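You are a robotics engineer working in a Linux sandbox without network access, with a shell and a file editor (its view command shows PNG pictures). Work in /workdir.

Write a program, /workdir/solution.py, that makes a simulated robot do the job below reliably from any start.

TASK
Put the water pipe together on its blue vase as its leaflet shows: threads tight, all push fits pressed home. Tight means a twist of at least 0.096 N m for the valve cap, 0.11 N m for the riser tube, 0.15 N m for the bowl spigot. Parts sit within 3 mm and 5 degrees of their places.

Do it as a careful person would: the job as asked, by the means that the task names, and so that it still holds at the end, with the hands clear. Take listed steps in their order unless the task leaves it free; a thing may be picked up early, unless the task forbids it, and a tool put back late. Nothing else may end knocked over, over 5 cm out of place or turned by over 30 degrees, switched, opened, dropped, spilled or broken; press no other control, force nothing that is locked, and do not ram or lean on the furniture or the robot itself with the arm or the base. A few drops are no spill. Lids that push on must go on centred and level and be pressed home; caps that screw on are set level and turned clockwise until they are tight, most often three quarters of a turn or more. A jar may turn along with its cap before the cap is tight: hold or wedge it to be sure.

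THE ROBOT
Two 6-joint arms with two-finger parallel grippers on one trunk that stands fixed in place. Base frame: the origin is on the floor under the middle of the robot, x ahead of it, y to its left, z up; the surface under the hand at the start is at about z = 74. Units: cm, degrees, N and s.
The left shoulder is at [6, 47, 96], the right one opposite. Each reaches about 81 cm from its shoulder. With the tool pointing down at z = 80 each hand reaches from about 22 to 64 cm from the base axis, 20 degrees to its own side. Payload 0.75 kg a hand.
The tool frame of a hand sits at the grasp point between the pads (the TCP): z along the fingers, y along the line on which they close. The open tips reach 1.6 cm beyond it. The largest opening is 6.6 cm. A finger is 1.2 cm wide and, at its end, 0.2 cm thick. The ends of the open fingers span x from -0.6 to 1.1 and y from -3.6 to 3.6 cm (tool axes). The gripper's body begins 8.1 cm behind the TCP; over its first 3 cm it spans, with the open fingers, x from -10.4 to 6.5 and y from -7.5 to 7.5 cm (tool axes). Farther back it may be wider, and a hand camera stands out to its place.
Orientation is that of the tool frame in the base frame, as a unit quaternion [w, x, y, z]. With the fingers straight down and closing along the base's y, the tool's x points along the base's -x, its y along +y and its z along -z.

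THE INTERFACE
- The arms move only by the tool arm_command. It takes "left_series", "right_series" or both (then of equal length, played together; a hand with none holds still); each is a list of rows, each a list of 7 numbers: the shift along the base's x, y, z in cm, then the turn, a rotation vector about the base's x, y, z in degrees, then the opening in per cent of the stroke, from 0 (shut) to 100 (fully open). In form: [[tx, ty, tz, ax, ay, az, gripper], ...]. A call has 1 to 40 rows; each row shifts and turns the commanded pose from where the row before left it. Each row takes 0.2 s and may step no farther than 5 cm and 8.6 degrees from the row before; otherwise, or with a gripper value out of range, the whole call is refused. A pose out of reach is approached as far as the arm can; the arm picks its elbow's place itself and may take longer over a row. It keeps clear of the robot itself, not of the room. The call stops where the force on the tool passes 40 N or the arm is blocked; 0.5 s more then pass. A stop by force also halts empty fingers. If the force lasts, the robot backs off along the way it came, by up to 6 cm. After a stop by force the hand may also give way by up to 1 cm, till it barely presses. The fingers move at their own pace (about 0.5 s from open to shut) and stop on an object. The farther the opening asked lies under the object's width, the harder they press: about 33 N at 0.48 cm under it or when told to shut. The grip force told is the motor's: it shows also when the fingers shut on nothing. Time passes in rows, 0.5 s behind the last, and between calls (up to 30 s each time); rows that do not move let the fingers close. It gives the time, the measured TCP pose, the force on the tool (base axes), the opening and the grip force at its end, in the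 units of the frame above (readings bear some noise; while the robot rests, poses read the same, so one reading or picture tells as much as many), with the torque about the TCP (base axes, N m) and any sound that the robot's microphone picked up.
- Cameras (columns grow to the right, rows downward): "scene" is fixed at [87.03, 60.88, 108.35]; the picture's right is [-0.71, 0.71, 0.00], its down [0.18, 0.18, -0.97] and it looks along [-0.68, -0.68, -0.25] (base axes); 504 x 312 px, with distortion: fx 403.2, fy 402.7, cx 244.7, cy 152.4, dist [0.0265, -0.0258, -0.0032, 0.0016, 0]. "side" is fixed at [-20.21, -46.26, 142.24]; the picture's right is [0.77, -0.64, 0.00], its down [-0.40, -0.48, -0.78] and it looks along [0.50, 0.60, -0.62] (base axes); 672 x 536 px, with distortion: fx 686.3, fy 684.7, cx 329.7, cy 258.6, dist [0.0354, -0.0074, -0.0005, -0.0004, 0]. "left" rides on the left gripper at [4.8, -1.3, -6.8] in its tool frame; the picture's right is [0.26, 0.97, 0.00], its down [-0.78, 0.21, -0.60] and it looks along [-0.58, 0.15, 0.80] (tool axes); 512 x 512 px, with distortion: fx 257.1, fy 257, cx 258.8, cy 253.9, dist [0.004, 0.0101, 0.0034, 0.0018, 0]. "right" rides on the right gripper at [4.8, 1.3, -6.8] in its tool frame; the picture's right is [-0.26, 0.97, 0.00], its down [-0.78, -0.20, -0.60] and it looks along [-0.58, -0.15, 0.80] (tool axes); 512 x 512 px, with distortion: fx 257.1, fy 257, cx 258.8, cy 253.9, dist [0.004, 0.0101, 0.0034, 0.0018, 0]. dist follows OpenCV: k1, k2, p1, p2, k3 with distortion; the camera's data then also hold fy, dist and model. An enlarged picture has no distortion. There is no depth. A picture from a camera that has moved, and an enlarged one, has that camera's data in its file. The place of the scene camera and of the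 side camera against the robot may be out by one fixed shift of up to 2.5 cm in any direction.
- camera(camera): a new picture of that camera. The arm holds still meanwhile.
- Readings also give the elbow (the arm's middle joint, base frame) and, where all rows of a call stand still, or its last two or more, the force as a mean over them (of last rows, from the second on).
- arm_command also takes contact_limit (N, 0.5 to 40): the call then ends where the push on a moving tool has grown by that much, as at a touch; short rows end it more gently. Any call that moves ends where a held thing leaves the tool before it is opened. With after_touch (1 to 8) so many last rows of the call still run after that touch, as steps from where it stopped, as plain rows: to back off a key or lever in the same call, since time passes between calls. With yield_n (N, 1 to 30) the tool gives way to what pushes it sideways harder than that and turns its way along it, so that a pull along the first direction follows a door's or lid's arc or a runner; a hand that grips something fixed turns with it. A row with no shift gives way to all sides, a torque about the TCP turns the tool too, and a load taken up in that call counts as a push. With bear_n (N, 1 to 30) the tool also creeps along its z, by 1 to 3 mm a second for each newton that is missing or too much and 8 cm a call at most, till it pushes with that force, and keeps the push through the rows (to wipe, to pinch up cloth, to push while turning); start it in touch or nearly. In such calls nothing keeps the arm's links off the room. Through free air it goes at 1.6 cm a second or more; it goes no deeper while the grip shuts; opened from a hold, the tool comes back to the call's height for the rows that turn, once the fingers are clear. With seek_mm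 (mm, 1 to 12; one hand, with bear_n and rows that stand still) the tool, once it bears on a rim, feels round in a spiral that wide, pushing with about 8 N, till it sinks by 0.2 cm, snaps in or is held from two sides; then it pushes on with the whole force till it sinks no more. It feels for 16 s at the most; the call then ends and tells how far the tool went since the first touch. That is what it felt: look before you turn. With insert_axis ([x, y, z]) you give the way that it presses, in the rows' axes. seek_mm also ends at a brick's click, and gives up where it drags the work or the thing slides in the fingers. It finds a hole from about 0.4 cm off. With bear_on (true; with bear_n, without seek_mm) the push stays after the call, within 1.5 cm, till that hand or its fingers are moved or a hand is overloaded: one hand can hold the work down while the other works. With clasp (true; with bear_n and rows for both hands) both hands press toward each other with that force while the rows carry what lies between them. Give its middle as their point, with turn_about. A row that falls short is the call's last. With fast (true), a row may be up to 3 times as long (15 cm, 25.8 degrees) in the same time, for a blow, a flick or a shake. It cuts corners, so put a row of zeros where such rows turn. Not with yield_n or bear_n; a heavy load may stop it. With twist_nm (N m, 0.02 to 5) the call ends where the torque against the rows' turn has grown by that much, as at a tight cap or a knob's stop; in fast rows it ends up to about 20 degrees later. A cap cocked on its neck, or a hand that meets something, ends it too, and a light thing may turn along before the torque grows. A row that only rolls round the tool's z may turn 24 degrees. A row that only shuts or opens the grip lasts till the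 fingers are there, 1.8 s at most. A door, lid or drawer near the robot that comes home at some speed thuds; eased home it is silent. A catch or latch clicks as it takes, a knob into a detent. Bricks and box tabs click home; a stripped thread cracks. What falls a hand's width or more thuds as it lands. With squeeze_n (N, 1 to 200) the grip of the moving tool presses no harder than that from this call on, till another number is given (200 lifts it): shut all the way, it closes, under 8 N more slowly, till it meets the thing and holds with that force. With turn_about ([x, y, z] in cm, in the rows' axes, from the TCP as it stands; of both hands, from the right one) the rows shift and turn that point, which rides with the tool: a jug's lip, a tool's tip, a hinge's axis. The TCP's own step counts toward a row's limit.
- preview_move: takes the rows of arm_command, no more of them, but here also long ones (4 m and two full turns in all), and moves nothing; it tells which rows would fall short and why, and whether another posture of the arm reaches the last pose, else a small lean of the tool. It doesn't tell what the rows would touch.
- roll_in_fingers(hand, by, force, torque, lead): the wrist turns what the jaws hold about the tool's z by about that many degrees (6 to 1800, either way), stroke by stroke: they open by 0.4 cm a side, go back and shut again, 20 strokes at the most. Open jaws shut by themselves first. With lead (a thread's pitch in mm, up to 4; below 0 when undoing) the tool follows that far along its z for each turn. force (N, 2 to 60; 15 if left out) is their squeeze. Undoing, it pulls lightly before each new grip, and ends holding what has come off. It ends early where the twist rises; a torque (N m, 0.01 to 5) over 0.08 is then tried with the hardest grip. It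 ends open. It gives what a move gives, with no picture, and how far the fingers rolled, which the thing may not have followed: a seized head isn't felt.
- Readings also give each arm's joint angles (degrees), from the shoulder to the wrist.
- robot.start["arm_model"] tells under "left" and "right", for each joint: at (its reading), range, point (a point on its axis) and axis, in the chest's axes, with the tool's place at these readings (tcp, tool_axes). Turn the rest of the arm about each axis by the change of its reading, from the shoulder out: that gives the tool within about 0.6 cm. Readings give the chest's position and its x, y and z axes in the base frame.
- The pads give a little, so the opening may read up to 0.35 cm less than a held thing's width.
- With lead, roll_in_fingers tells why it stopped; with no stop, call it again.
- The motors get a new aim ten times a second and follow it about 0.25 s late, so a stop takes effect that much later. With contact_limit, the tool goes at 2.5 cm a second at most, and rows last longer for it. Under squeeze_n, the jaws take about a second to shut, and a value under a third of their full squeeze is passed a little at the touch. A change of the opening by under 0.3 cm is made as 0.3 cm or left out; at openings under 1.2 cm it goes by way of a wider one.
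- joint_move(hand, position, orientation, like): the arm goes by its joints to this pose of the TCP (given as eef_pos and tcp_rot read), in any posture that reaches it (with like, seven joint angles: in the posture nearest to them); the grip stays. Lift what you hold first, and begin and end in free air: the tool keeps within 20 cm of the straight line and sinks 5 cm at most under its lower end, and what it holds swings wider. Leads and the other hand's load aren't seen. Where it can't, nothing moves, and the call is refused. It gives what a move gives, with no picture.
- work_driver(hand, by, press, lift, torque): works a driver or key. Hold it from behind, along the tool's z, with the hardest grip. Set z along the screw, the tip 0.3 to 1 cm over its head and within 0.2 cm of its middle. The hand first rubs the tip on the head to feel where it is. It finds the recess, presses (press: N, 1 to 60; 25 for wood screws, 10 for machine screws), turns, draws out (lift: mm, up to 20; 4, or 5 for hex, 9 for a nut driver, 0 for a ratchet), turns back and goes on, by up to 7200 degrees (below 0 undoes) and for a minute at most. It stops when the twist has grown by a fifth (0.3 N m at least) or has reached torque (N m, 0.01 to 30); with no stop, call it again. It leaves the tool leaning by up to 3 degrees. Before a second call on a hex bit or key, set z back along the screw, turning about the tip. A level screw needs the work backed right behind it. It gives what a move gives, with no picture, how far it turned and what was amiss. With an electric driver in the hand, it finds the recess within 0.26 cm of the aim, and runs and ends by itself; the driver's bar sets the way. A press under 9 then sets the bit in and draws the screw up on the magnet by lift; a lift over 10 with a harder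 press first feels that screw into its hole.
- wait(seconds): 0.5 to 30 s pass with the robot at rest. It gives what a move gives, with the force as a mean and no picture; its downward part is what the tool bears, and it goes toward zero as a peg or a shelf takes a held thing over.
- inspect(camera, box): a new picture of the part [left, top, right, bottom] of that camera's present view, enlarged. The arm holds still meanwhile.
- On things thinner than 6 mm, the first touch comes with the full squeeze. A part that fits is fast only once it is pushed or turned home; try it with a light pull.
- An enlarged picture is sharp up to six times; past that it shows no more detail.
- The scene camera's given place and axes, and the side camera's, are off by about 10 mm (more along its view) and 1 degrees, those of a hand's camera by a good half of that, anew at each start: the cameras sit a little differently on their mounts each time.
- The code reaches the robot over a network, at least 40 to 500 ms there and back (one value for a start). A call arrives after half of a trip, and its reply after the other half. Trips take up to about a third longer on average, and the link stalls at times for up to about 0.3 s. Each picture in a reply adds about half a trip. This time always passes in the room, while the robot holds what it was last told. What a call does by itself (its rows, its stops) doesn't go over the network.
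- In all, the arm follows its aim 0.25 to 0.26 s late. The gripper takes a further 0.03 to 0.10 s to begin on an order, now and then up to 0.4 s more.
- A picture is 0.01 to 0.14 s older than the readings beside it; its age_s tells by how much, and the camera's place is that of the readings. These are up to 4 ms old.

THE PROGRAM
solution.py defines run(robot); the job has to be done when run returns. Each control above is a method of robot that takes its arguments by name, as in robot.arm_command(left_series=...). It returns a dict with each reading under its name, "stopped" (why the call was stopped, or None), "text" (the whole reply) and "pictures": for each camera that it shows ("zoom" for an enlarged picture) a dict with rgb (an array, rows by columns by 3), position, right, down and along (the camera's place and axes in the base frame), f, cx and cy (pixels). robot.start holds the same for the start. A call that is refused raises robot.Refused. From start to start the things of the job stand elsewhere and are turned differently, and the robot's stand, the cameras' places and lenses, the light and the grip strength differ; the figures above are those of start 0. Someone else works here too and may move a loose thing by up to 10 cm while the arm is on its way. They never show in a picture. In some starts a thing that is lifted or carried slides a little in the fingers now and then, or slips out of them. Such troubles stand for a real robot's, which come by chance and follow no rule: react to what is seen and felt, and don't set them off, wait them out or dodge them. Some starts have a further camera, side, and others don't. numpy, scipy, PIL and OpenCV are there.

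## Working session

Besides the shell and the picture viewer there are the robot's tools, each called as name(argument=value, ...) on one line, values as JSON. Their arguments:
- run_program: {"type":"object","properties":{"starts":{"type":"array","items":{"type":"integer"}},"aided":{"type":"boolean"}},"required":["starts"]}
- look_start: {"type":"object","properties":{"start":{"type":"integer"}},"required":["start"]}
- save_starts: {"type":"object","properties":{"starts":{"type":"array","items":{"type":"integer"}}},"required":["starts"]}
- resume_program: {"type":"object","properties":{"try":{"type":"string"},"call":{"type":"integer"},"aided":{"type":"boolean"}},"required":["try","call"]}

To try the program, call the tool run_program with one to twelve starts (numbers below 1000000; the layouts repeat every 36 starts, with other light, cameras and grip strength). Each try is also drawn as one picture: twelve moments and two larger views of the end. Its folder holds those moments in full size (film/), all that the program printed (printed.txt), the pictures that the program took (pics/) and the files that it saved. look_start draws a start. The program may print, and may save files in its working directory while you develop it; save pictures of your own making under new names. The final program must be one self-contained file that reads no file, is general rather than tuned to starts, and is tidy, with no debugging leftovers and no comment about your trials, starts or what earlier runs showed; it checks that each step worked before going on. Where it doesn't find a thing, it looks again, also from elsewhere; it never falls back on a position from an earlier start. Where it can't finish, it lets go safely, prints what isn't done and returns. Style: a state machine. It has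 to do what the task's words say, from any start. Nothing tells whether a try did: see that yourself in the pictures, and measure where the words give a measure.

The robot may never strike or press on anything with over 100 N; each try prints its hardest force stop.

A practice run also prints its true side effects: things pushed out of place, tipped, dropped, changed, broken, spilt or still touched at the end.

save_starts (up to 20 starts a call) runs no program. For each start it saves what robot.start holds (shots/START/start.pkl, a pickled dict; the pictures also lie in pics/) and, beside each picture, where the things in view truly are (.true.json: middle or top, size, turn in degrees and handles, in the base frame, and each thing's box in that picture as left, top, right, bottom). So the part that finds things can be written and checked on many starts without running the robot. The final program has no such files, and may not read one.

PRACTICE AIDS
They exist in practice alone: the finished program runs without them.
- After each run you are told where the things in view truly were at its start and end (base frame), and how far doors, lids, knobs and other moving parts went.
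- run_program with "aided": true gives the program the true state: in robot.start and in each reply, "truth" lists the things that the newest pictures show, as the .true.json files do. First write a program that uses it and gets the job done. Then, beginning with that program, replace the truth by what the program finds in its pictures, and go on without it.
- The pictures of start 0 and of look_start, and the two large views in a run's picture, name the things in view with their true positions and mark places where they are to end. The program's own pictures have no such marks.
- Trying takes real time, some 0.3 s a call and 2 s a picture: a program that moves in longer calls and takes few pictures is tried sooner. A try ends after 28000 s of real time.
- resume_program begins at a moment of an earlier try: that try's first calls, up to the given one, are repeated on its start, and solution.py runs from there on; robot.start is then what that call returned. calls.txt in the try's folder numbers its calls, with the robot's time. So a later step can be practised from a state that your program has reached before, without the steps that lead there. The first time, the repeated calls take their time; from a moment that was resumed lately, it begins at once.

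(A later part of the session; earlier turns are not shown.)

View /tmp/t.png

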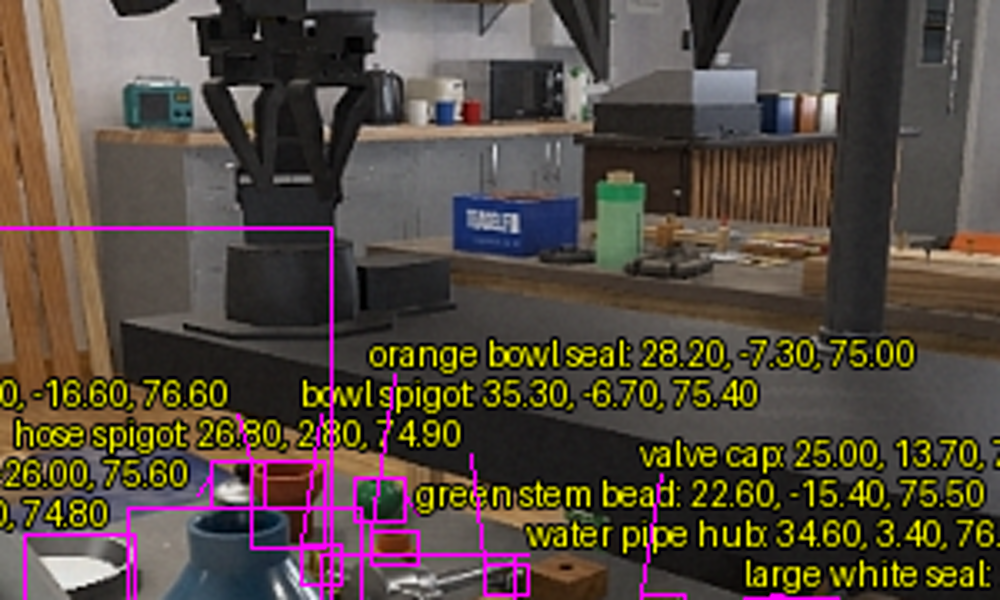

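```bash
cd /workdir; ls; wc dev/src/*; ls dev
```

```text
__pycache__
dev
pics
runs
shots
solution.py
start0
Run 036: processes peak at 1.1 GB -> sandbox memory limits parallel starts
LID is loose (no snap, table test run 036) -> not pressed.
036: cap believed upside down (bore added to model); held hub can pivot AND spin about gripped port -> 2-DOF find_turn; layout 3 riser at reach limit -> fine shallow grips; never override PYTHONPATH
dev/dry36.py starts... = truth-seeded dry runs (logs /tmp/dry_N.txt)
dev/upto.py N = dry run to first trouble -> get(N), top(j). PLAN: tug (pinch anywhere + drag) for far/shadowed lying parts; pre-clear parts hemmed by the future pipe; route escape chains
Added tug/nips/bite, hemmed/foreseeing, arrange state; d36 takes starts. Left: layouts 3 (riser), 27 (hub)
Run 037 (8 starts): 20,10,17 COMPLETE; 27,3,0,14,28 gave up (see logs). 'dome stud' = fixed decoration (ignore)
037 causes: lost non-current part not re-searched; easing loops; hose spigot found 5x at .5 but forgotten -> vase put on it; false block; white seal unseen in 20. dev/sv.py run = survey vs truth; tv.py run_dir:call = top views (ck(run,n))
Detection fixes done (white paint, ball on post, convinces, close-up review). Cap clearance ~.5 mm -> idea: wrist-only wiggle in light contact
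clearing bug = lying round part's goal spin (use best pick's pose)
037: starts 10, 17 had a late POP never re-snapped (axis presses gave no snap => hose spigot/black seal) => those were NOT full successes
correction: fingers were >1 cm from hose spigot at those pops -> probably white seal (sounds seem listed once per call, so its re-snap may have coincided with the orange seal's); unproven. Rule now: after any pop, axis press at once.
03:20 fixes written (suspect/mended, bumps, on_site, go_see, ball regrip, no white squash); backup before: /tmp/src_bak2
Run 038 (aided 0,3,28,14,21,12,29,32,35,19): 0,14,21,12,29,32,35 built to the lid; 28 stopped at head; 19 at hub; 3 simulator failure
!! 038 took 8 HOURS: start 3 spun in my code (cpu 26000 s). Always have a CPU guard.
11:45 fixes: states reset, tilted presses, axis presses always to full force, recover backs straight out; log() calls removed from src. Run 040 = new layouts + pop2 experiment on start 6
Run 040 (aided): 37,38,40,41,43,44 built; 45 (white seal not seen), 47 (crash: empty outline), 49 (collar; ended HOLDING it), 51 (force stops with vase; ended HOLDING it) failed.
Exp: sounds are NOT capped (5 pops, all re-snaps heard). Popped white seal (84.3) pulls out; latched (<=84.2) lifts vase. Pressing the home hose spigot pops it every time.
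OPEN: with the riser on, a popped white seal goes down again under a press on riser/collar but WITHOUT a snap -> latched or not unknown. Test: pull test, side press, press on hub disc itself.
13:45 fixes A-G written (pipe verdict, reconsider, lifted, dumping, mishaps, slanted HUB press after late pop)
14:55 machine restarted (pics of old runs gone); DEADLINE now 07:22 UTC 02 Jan
Run 041 (aided): 47,49,58,59,61 built + end pull test latched; 45 (pipe tipped), 51 (riser not gripped), 52 (collar pushed away), 54 (no room to steady) failed.
EXP result: press on riser does NOT relatch white seal; slanted press on HUB does (snap heard each time).
16:30 fixes after 041 written (pose refusal stop, patchy LONG fits, site x>=35, finer picks, cage tug, robust bite); backup before: /tmp/src_bak4
17:30 due part is put down where both arms reach; Run 042 = aided, hard layouts (start = layout+72)
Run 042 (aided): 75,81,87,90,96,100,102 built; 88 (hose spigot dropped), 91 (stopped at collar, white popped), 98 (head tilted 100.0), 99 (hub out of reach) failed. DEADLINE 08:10
   202   1059   7966 dev/src/a_geom.py
   165   1100   8264 dev/src/b_shapes.py
   108    952   7037 dev/src/c_parts.py
   263   1873  14387 dev/src/d_vision.py
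   161    663   6174 dev/src/e_belief.py
   154    889   7896 dev/src/f_arm.py
   334   2145  18203 dev/src/g_sight.py
   375   2835  20935 dev/src/h_plan.py
   244   1586  13371 dev/src/i_look.py
   239   1786  14440 dev/src/j_errands.py
   545   2728  26244 dev/src/k_job.py
  2790  17616 144917 total
armerr.pkl
armerr.py
armfit.py
calfinger.py
calgen.py
calrack.py
calshape.py
ck.py
d36
dry.py
dry36.py
ed.py
exp
fake.py
fingerposes.pkl
from.sh
lg
lib.py
memlog
mk.sh
mont.py
mv.py
ov
rackviews.pkl
rg
settle.py
shapes.pkl
shots.py
sm
src
sv.py
t_ekf.py
t_plan.py
t_scan.py
tv.py
upto.py
vl.py
wh.py
why.py
```

```bash
cd /workdir/dev; cat src/k_job.py
```

```text
# ---------------------------------------------------------------- the job, as a state machine

class Job(Planner):
    """Each state is a method that does one piece of work, checks it and returns the next state.

    survey -> arrange -> choose, which starts one of these chains; each of them leads back to choose:
        make_site -> take -> carry -> set_down       moves the vase, or a part that is in the way
        tug, swivel                                  drag a part into reach, turn the pipe
        take -> carry -> (offer -> take -> carry) -> fit    sets a part on its seat, if need be from hand to hand
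        fasten -> (press | steady -> screw) -> confirm      makes it fast and looks that it is home
    When all parts are on, choose leads to finish. Any trouble leads to recover, and too much of it to give_up.
    """

    TRIES, STATES = 9, 150

    def __init__(self, robot):
        super().__init__(robot)
        self.mishaps = (Trouble, robot.Refused, ArithmeticError, IndexError, ValueError)
        self.tries, self.carries, self.pressed, self.mended = 0, 0, [], 0
        self.errand, self.replan, self.arrive, self.checks = None, None, None, collections.Counter()
        self.worker, self.target, self.arc, self.ready, self.states = self.arms[0], None, None, False, 0

    def run(self):
        state = self.survey
        while state:
            state = self.attempt(state)

    def attempt(self, state):
        """Runs a state; each of the leaflet's steps may take only so many tries and so many states."""
        self.states += 1
        try:
            return self.give_up if self.states == self.STATES else state()
        except self.mishaps as trouble:
            print(f"In '{state.__name__}': {trouble}.")
            self.tries += 1
            return self.recover if self.tries < self.TRIES else self.give_up

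    # ------------------------------------------------------------ finding and planning

    def survey(self):
        for arm in self.arms:
            self.calibrate(arm)
        self.search(list(SHAPES), 16)
        self.face_leaflet()
        self.world.relax()
        for thing in sorted(self.world.known(), key=lambda thing: -thing.trust):
            self.world.settle(thing, 3.0)
        self.floor = TABLE
        self.fence()
        return self.arrange

    def arrange(self):
        """Settles where the pipe is to stand."""
        self.site, self.ready = self.things["vase"].pose.p, False
        if self.awkwardness(self.site) > 5 or self.bumped() or not self.sited():
            self.site = self.best_site()
        return self.choose

    def choose(self):
        if not self.todo:
            return self.finish
        step, vase = self.todo[0], self.things["vase"]
        thing = self.things[step.name]
        seen_once = [self.things[each.name] for each in self.todo if self.things[each.name].sightings]
        for needed in (vase, *(arm.held for arm in self.arms if arm.held), *seen_once, thing):
            if needed.trust <= SURE:
                self.find_again(needed)
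        if any(arm.held for arm in self.arms):
            return self.carry
        if self.hub_bare() and abs(self.skew()) > (60 if thing.parent else 18) and self.tries < 4:
            return self.swivel
        if self.entered(step):
            return self.fasten
        if not self.ready:
            return self.make_site
        if not self.sited() and step is STEPS[0]:
            return self.arrange
        self.site = vase.pose.p
        return self.begin(functools.partial(self.fitting, step), self.fit, thing)

    def make_site(self):
        """Clears the pipe's site and its surroundings, part by part, and then brings the vase there."""
        if self.bumped():
            return self.arrange
        for thing in self.loose():
            plan = functools.partial(self.clearing, thing)
            self.checks[thing.name] += 1
            if self.on_site(thing) or self.checks[thing.name] < 4 and self.hemmed(thing) and (plan() or not self.picks(thing)):
                return self.begin(plan, self.set_down, thing)
            self.checks[thing.name] = 4
        if not self.sited():
            return self.begin(self.siting, self.set_down, self.things["vase"])
        self.ready, self.tries = True, self.tries // 2
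        return self.choose

    def siting(self):
        vase = self.things["vase"]
        if self.bumped():
            return None
        return self.errand_to(vase, self.picks(vase), [Pose(p=self.site) @ spin for spin in SPINS], 7.0)

    def begin(self, plan, arrive, thing):
        """Starts the planned errand or, if there is none, one that eases the way for it."""
        self.errand, self.replan, self.arrive = plan(), plan, arrive
        if self.errand:
            return self.take
        self.tries += 1
        if self.tries < self.TRIES:
            self.errand = self.easing(thing)
            if self.errand:
                eased = self.errand.thing
                self.replan, self.arrive = functools.partial(self.clearing, eased, thing.middle, eased.middle), self.set_down
                return self.take
            self.errand = self.tugging(thing)
            if self.errand:
                return self.tug
        thing.trust = SURE
        raise Trouble(f"no way was found to bring the {thing.name} to its place")

    # ------------------------------------------------------------ taking and carrying

    def grasp(self, arm, thing, grip, start):
        """Closes a hand on a thing, steering by its own camera; gives where the thing then lies in the fingers."""
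        def tool():
            return (spun_like(thing.pose, start) if thing.shape.round else thing.pose) @ grip.pose

        arm.opening, planned = grip.opening, tool()
        self.approach(arm, backed(planned, 5), planned.shifted(3 * EZ), planned)
        for back in (2.2, 0.6):
            thing.base.loosen(variances([0.1, 0.1, 0.03], 1.0 if thing.base is thing else 0.3))
            self.make_sure(arm, thing, insist=back > 1)
            if norm(tool().p - planned.p) > 1.2 or norm(rotvec(tool().R @ planned.R.T)) > 30:
                raise Trouble(f"the {thing.name} is not where it was")
            arm.reach(backed(tool(), back), 0.2 + back / 10)
        arm.reach(tool(), 0.13)
        if grip.low:
            arm.glide(arm.tool.pose.shifted(-0.35 * EZ), 0.3, free=False)
        arm.set_fingers(grip.closing)
        for rise in (0.15, 0.25, 0.35):
            if thing.name == "ball" and arm.width > grip.width - 0.06:  # The fingers have met its post, which is wider.
                arm.set_fingers(grip.opening)
                arm.reach(tool().shifted(rise * EZ), 0.05)
                arm.set_fingers(grip.closing)
        if not grip.holds(arm.width):
            thing.base.jostle()
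            raise Trouble(f"the fingers closed to {arm.width} cm at the {thing.name}")
        return grip.pose.inv.shifted((arm.tool.pose.inv @ (tool() @ PINCH) - PINCH) * [1, 0, 1])

    def take(self):
        arm, thing = self.errand.arm, self.errand.thing
        lie = self.grasp(arm, thing, self.errand.grip, self.errand.start)
        thing.put(arm.tool.pose @ lie, variances(0.05, 1.0), arm.tool)
        thing.jostle()
        arm.held, self.carries = thing, 0
        if arm.other.held:
            self.let_go(arm.other)
        elif arm.glide(lifted(arm, thing), 1.5, free=False):
            thing.put(self.errand.start, variances(0.4, 4.0))
            thing.trust, arm.held = SURE, None
            raise Trouble(f"the {thing.name} did not come up")
        arm.claims = arm.other.claims = []
        self.make_sure(arm, thing)
        return self.carry

    def tug(self):
        """Drags a part that cannot be taken where it lies, and looks for it anew."""
        arm, thing = self.errand.arm, self.errand.thing
        shift = self.errand.goal.p - self.errand.start.p
        self.grasp(arm, thing, self.errand.grip, self.errand.start)
        start, rise = arm.tool.pose, (0.5 if self.errand.grip.closing else 2) * HOVER * EZ
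        thing.put(thing.pose.shifted(shift), variances(1.0, 10.0))
        thing.trust, arm.claims = SURE, []
        for pose in (start.shifted(rise), start.shifted(shift + rise), start.shifted(shift)):
            if arm.glide(pose, 0.6, free=False):
                break
        arm.resync()
        self.let_go(arm)
        arm.glide(arm.tool.pose.shifted(3 * EZ), 1.5)
        self.find_again(thing)
        return self.choose

    def carry(self):
        """Plans anew from the way in which the part truly lies in the fingers; one that keeps failing is put down."""
        thing, self.carries = self.errand.thing, self.carries + 1
        self.errand = self.replan() if self.carries < 5 else None
        if not self.errand:
            self.replan, self.arrive = functools.partial(self.clearing, thing), self.set_down
            self.errand, self.tries = self.replan() or self.dumping(self.holder(thing)), self.tries + 1
        if not self.errand:
            return self.give_up
        return self.offer if self.errand.onward else self.arrive

    def offer(self):
        errand = self.errand
        self.tries += 0.5
        if self.tries >= self.TRIES:
            raise Trouble(f"the {errand.thing.name} went from hand to hand without a useful grip")
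        self.approach(errand.arm, *[self.carrying(errand.goal)] * 2)
        errand.thing.jostle()
        self.make_sure(errand.arm, errand.thing, insist=False)
        self.errand = errand.onward
        return self.take

    def carrying(self, pose):
        """The tool's pose that gives the held thing this pose, turned about its axis as planned."""
        errand = self.errand
        return spun_like(pose, errand.goal @ errand.grip.pose @ errand.thing.local) @ errand.thing.local.inv

    def let_go(self, arm):
        arm.held, arm.steadies = None, False
        arm.set_fingers(arm.width + 1.1)
        arm.glide(backed(arm.tool.pose, 4.0), 1.5)
        arm.claims = []

    def set_down(self):
        arm, thing, goal = self.errand.arm, self.errand.thing, self.errand.goal
        self.approach(arm, self.carrying(goal.shifted(5 * EZ)), self.carrying(goal))
        for _ in range(3):
            thing.jostle()
            self.make_sure(arm, thing, insist=False)
            if angle(thing.pose.axis, goal.axis) < 8:
                break
            arm.glide(self.carrying(goal.shifted(5 * EZ)))
        self.bumps.append(thing.middle)
        arm.reach(self.carrying(goal.shifted(HOVER * EZ)), 0.2, pace=1.5)
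        arm.glide(self.carrying(goal.shifted(-1.5 * HOVER * EZ)), 0.3, free=False)
        thing.put(resting(thing.name, thing.pose), variances([0.3, 0.3, 0.1], 2.0))
        self.let_go(arm)
        self.make_sure(arm, thing)
        self.world.settle(thing)
        if thing.name != "vase" or angle(thing.pose.axis, EZ) < 3:
            self.bumps.pop()
        return self.choose

    # ------------------------------------------------------------ fitting and fastening

    def height(self, step):
        """How far a part is above its seat."""
        return (self.seat(step).inv @ self.things[step.name].middle)[2] - SHAPES[step.name].middle[2]

    def entered(self, step):
        """Whether a part is in or on the mouth of its seat."""
        local = self.seat(step).inv @ self.things[step.name].pose
        foot = local @ ((step.mouth - step.entry) * EZ)
        return norm(foot[:2]) < 0.55 and -0.6 < self.height(step) < step.entry - 0.05 and local.axis[2] > 0.9

    def attach(self, step, height, shift, tilt):
        """Takes a part to sit this high over its seat, give or take a shift (cm) and a tilt (degrees)."""
        thing = self.things[step.name]
        pose = spun_like(self.seat(step) @ Pose(p=height * EZ), thing.pose)
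        thing.put(pose, variances([shift, shift, 3 * shift], [tilt, tilt, 30]), self.things[step.onto])
        self.world.pin(thing, pose, 99, [99, 99, 1])

    def fit(self):
        step, arm, thing, vase = self.todo[0], self.errand.arm, self.errand.thing, self.things["vase"]

        def tool(height):
            return self.carrying(self.seat(step) @ Pose(p=height * EZ))

        def inspect(camera):
            low, high = self.seat(step) @ ((step.mouth - 2) * EZ), thing.pose @ (thing.shape.height * EZ)
            pipe, part = self.look_at_pipe(camera, (low + high) / 2, max(norm(high - low) / 2, min(thing.shape.radius, 4)) + 1.5)
            return self.expect_pipe(camera) if pipe is False else part

        def lower(depth):
            """Goes down into the seat's mouth; a part that rests on the rim is edged toward the middle."""
            aside = np.zeros(3)
            for _ in range(7):
                arm.glide(tool(step.entry - depth).shifted(aside), min(0.3 + depth / 4, 0.6), free=False)
                thing.jostle(0.3)
                vase.jostle(0.1)
                inspect(arm.other)
                if step.name == "ball" or self.height(step) < step.entry - 0.12:
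                    return
                aside = np.clip(aside + (self.seat(step) @ foot - thing.pose @ foot) * [1, 1, 0], -0.5, 0.5)
            raise Trouble(f"the {thing.name} did not go in")

        foot = (step.mouth - step.entry) * EZ
        self.approach(arm, tool(step.mouth + 2.5), tool(0))
        thing.jostle()
        vase.jostle(0.5)
        seen = [inspect(arm)]
        for height in (step.mouth + 1.0, step.entry + 0.5):
            self.watch(arm.other, thing, self.things[step.onto], self.seat(step) @ ((step.mouth + 1) * EZ))
            seen += [self.expect_pipe(arm.other), inspect(arm.other)]
            if verdict(seen) is False or len(seen) > 3 and not any(seen):
                thing.trust = SURE
                raise Trouble(f"the {thing.name} was not seen where it should be")
            arm.reach(tool(height), 0.15, thing.local @ foot)
        thing.jostle(0.15)
        inspect(arm)
        inspect(arm.other)
        arm.reach(tool(step.entry + 0.3), 0.07, thing.local @ foot)
        for depth in (0.17,) if step.name == "ball" else (0.5, step.entry - 0.15):
            lower(depth)
        self.attach(step, self.height(step) if step.snaps or step.torque else 0, 0.06, 1.5)
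        self.let_go(arm)
        vase.jostle(0.3)
        inspect(arm.other)
        self.worker = arm
        return self.choose

    def fasten(self):
        step = self.target = self.todo[0]
        return self.press if step.snaps else self.steady if step.torque else self.confirm

    def come_over(self, step, arm, ways, z):
        """Brings the open fingers over a seated part and looks at it; gives the height from which they can leave."""
        thing = self.things[step.name]
        clear = self.height(step) + thing.shape.height - z
        tools = [self.seat(step) @ way for way in ways[::-1]]
        self.approach(arm, backed(tools[-1].shifted(0.5 * EZ), clear + 2.0), *tools)
        thing.base.jostle(0.4)
        if not self.expect_pipe(arm) or thing is not self.newest:
            self.make_sure(arm, thing, insist=False)
        return clear

    def expect_pipe(self, arm):
        """Makes sure that the pipe has not plainly moved; tells whether the newest part was seen on it."""
        pipe, part = self.look_at_pipe(arm)
        if pipe is False:
            self.things["vase"].trust = SURE
            raise Trouble("the pipe was not seen where it should be")
        return part

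    def press(self):
        """Pushes a part home with the fingertips, harder and harder; beside the pipe's axis only until it snaps."""
        step = self.target
        top, opening = step.press
        self.pressed.append(step)
        most = 72 if step is HUB else 24
        cost, arm, way = min(((costs.min() + abs(tilt) / 4, arm, ways[costs.argmin()]) for tilt in range(-most, most + 1, 12)
                              for arm, ways, costs in self.over(step, top, opening, tilt=tilt)), key=first)
        if cost == np.inf and step not in self.todo:
            return self.confirm
        if cost == np.inf:
            raise Trouble(f"neither hand can get at the {step.name} from above")

        def tool(height):
            return self.seat(step) @ way.shifted(height * EZ)

        arm.opening = max(opening, 3.5)
        clear = self.come_over(step, arm, [way], top)
        arm.opening = opening
        for back in (clear - self.height(step), 0.0):
            arm.reach(backed(tool(self.height(step) + 0.5), back), 0.1 if back else 0.13)
        arm.glide(tool(self.height(step)), 0.4, free=False)
        if step not in OFF_AXIS:
            self.mended = self.world.sounds["pop"]
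        snaps = self.world.sounds["snap"]
        for force in (10, 18, 25, 31, 36, 41, 45):
            if arm.lean(tool(arm.tool.pose.p[2] - tool(0).p[2]), force) or arm.force[2] > 31:
                break
            if step in OFF_AXIS and self.world.sounds["snap"] > snaps and self.unsnapped() <= 0:
                break
        arm.lean(arm.tool.pose, 0)
        arm.glide(backed(tool(0.8), clear + 2.5))
        self.worker = arm
        return self.confirm

    def unsnapped(self):
        """How many of the push fits so far were not heard to snap home, or were heard to pop out again."""
        fits = sum(step.snaps for step in STEPS if step not in self.todo[1:])
        return fits - self.world.sounds["snap"] + self.world.sounds["pop"]

    def hub_bare(self):
        """Whether the hub is in and can be got at from above."""
        return HUB not in self.todo and not self.things["riser"].parent

    def swivel(self):
        """Turns the pipe by its hub until the hose port is handy to hold."""
        vase, z, count, arcs = self.things["vase"], 9.6, round(self.skew() / 15), []
        for arm, ways, costs in self.over(HUB, z, Arm.STROKE, *self.pipe()):
            for i, j in itertools.product(range(len(ways)), repeat=2):
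                if abs(ways[i].R[1, 1]) > 0.99 and i != j:
                    run = np.linspace(i, j, abs(j - i) + 1).round().astype(int)
                    arcs.append((costs[run].max() + 3 * abs(j - i - count), arm, [ways[k] for k in run]))
        cost, arm, arc = min(arcs, key=first)
        self.tries += 1
        if cost == np.inf:
            raise Trouble("neither hand has room to turn the pipe")
        arm.spread()
        clear = self.come_over(HUB, arm, arc, z)
        arm.reach(self.seat(HUB) @ arc[0], 0.15)
        arm.set_fingers(0)
        before = arm.tool.pose
        arm.move([arm.tool.solve(pose.R, pose.p, arm.tool.q)[0] for pose in (self.seat(HUB) @ way for way in arc)], 1.0, False)
        vase.local = vase.local.turned(rot(EZ * rotvec(arm.tool.pose.R @ before.R.T)), vase.local.p)
        vase.jostle()
        arm.resync()
        arm.set_fingers(Arm.STROKE)
        arm.glide(arm.tool.pose.shifted((clear + 2.5) * EZ))
        self.expect_pipe(arm)
        return self.choose

    def steady(self):
        """Has one hand hold the hub, which would else turn along with a thread."""
        step, hub = self.todo[0], self.things["hub"]
        cost, self.arc, hold = self.turning(step)
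        if cost == np.inf:
            raise Trouble(f"the hands have no room to turn the {step.name} and to hold the hub")
        self.grasp(hold.arm, hub, hold.grip, hub.pose)
        hold.arm.steadies, self.worker = True, hold.arm.other
        return self.screw

    def screw(self):
        """Turns a part stroke by stroke, until two strokes in a row have ended at more than its torque."""
        step, arm, arc = self.todo[0], self.worker, self.arc
        thing, vase, (z, width), start = self.things[step.name], self.things["vase"], step.pinch, self.seat(step)

        def tool(turn, height):
            return spun_like(self.seat(step), start) @ Pose(rot(-EZ * turn)) @ arc[0].shifted(height * EZ)

        def twist(turn, height, push=0.0):
            pose = tool(turn, height)
            arm.move([arm.tool.solve(pose.R, pose.p, arm.tool.q)[0]], 1.0, False, push)
            return arm.torque[2]

        def stroke(height, stiff):
            turn, twists = 0, [0.0]
            while turn < 15 * len(arc) - 15 and stiff < 9:
                turn += 5 if stiff else 15 - turn % 15
                twists.append(twist(turn, height, 4.0) - idle)
                stiff = stiff + 1 if twists[-1] > 0.07 else 0
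                if min(twists[-2:]) > step.torque + 0.05:
                    return min(twists[-2:])
            return 0.0

        arm.opening, ends = width + AMPLE, [0.0]
        clear = self.come_over(step, arm, arc, z)
        idle = np.mean([twist(turn, clear + 2.5) for turn in range(8, 40, 7)])
        for _ in range(100 // (len(arc) - 1) + 4):
            arm.opening = width + SCANT
            arm.reach(tool(0, self.height(step)), 0.12)
            arm.set_fingers(0)
            if abs(arm.width - width + 0.15) > 0.4:
                raise Trouble(f"the fingers closed to {arm.width} cm at the {step.name}")
            ends.append(stroke(self.height(step), int(ends[-1] > 0)))
            arm.resync()
            arm.set_fingers(width + SCANT)
            thing.loosen(variances([0.03, 0.03, 0.1], 1.0 + angle(thing.local.axis, EZ)))
            vase.loosen_about(thing.middle, variances([0.2, 0.2, 0.01], [0.05, 0.05, 4.0]))
            self.expect_pipe(arm)
            if min(ends[-2:]) > 0:
                print(f"The {step.name} took a twist of {max(ends[-2:]):.2f} N m.")
                arm.glide(arm.tool.pose.shifted((clear + 2) * EZ))
                self.let_go(arm.other)
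                return self.confirm
            if norm(rotvec(self.seat(step).R @ start.R.T)) > 8 + len(arc):
                raise Trouble(f"the pipe turned along with the {step.name}")
            twist(0, self.height(step) + 0.15)
        raise Trouble(f"the {step.name} did not come tight")

    def in_place(self, step, arm):
        """Whether a camera shows a part sitting on its seat; of the ball only the colour can be seen."""
        thing = self.things[step.name]
        if step.name == "ball":
            shot = Shot(self.world, arm, arm.box_round(thing.middle, 2.0))
            return shot.tint(shot.match(thing, thing.shape), thing.name) > 0.3
        thing.loosen(variances([0.05, 0.05, 0.3], 2.0))
        seen = all(map(any, zip(self.look_at_pipe(arm), self.look_at_pipe(arm, thing.middle - EZ, thing.shape.radius + 3))))
        return seen and self.entered(step) and self.height(step) < 0.22 and angle(thing.local.axis, EZ) < 4.5

    def witnesses(self, step):
        """The arms whose cameras may show a part, first as they stand and then from other sides."""
        arm, sights = self.worker.other, []
        yield self.worker if step.name == "ball" else arm
        self.worker.claims = []
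        for camera in (arm, arm, self.worker):
            sights.append(self.watch(camera, self.newest, self.things[step.onto], shunned=sights))
            yield camera

    def suspect(self, step):
        """The part to press next, if any. A push beside the pipe's axis can lever the white seal out, with a pop."""
        levered = self.world.sounds["pop"] > self.mended or any(each in OFF_AXIS for each in self.pressed[-1:])
        stack = [each for each in STEPS[:STEPS.index(step) + 1] if each not in OFF_AXIS]
        if levered and len(self.pressed) < 12:
            return HUB if HUB in stack and self.pressed[-1:] != [HUB] else stack[-1]
        return step if step.press and self.unsnapped() > 0 and self.pressed.count(step) < 1 + step.snaps else None

    def confirm(self):
        step = self.todo[0]
        self.target = self.suspect(step)
        if self.target:
            return self.press
        self.things["vase"].jostle(0.4)
        self.world.settle(self.things["vase"])
        if not any(self.in_place(step, arm) for arm in self.witnesses(step)):
            self.newest.trust = SURE
            raise Trouble(f"the {step.name} was not seen to sit in its place")
        if self.unsnapped() > 0:
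            print(f"The {step.name} sits in its place, but one of the push fits was not heard to snap home.")
        self.world.sounds["snap"] += self.unsnapped()
        self.attach(step, 0.0, 0.015, 0.25)
        self.todo.pop(0)
        self.tries, self.states, self.pressed, self.worker.failures, self.worker.other.failures = 0, 0, [], [], []
        return self.choose

    # ------------------------------------------------------------ getting out of trouble, and ending

    def recover(self):
        """Frees empty fingers and backs each hand out to where it began its close work."""
        if self.floor > TABLE:
            return self.survey
        for arm in sorted(self.arms, key=lambda arm: arm.steadies):
            arm.resync()
            claims, arm.claims = arm.claims, []
            if arm.steadies:
                self.let_go(arm)
            elif claims:
                arm.failures.append(arm.tool.at(claims[-1]))
                if not arm.held:
                    arm.set_fingers(arm.width + 0.8)
                here, outside = arm.tool.pose, arm.tool.at(claims[0]).p
                out = unit(outside - arm.failures[-1].p)
                arm.glide(here.shifted(out * (out @ (outside - here.p))), free=False)
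        if self.newest.base.name == "vase":
            self.things["vase"].trust = SURE
        return self.choose

    def give_up(self):
        """Backs the hands out and puts down what they hold."""
        with contextlib.suppress(*self.mishaps):
            self.recover()
        for arm in self.arms * 3:
            with contextlib.suppress(*self.mishaps):
                self.errand = arm.held and self.dumping(arm)
                if self.errand:
                    low = self.carrying(self.errand.goal)
                    self.approach(arm, low.shifted(5 * EZ), low)
                    arm.glide(low, 0.5, free=False)
                    self.let_go(arm)
        return self.finish

    def finish(self):
        for arm in self.arms:
            with contextlib.suppress(*self.mishaps):
                self.park(arm)
        print("Not done: " + ", ".join(step.name for step in self.todo) if self.todo else "The water pipe is put together.")


def run(robot):
    Job(robot).run()
```

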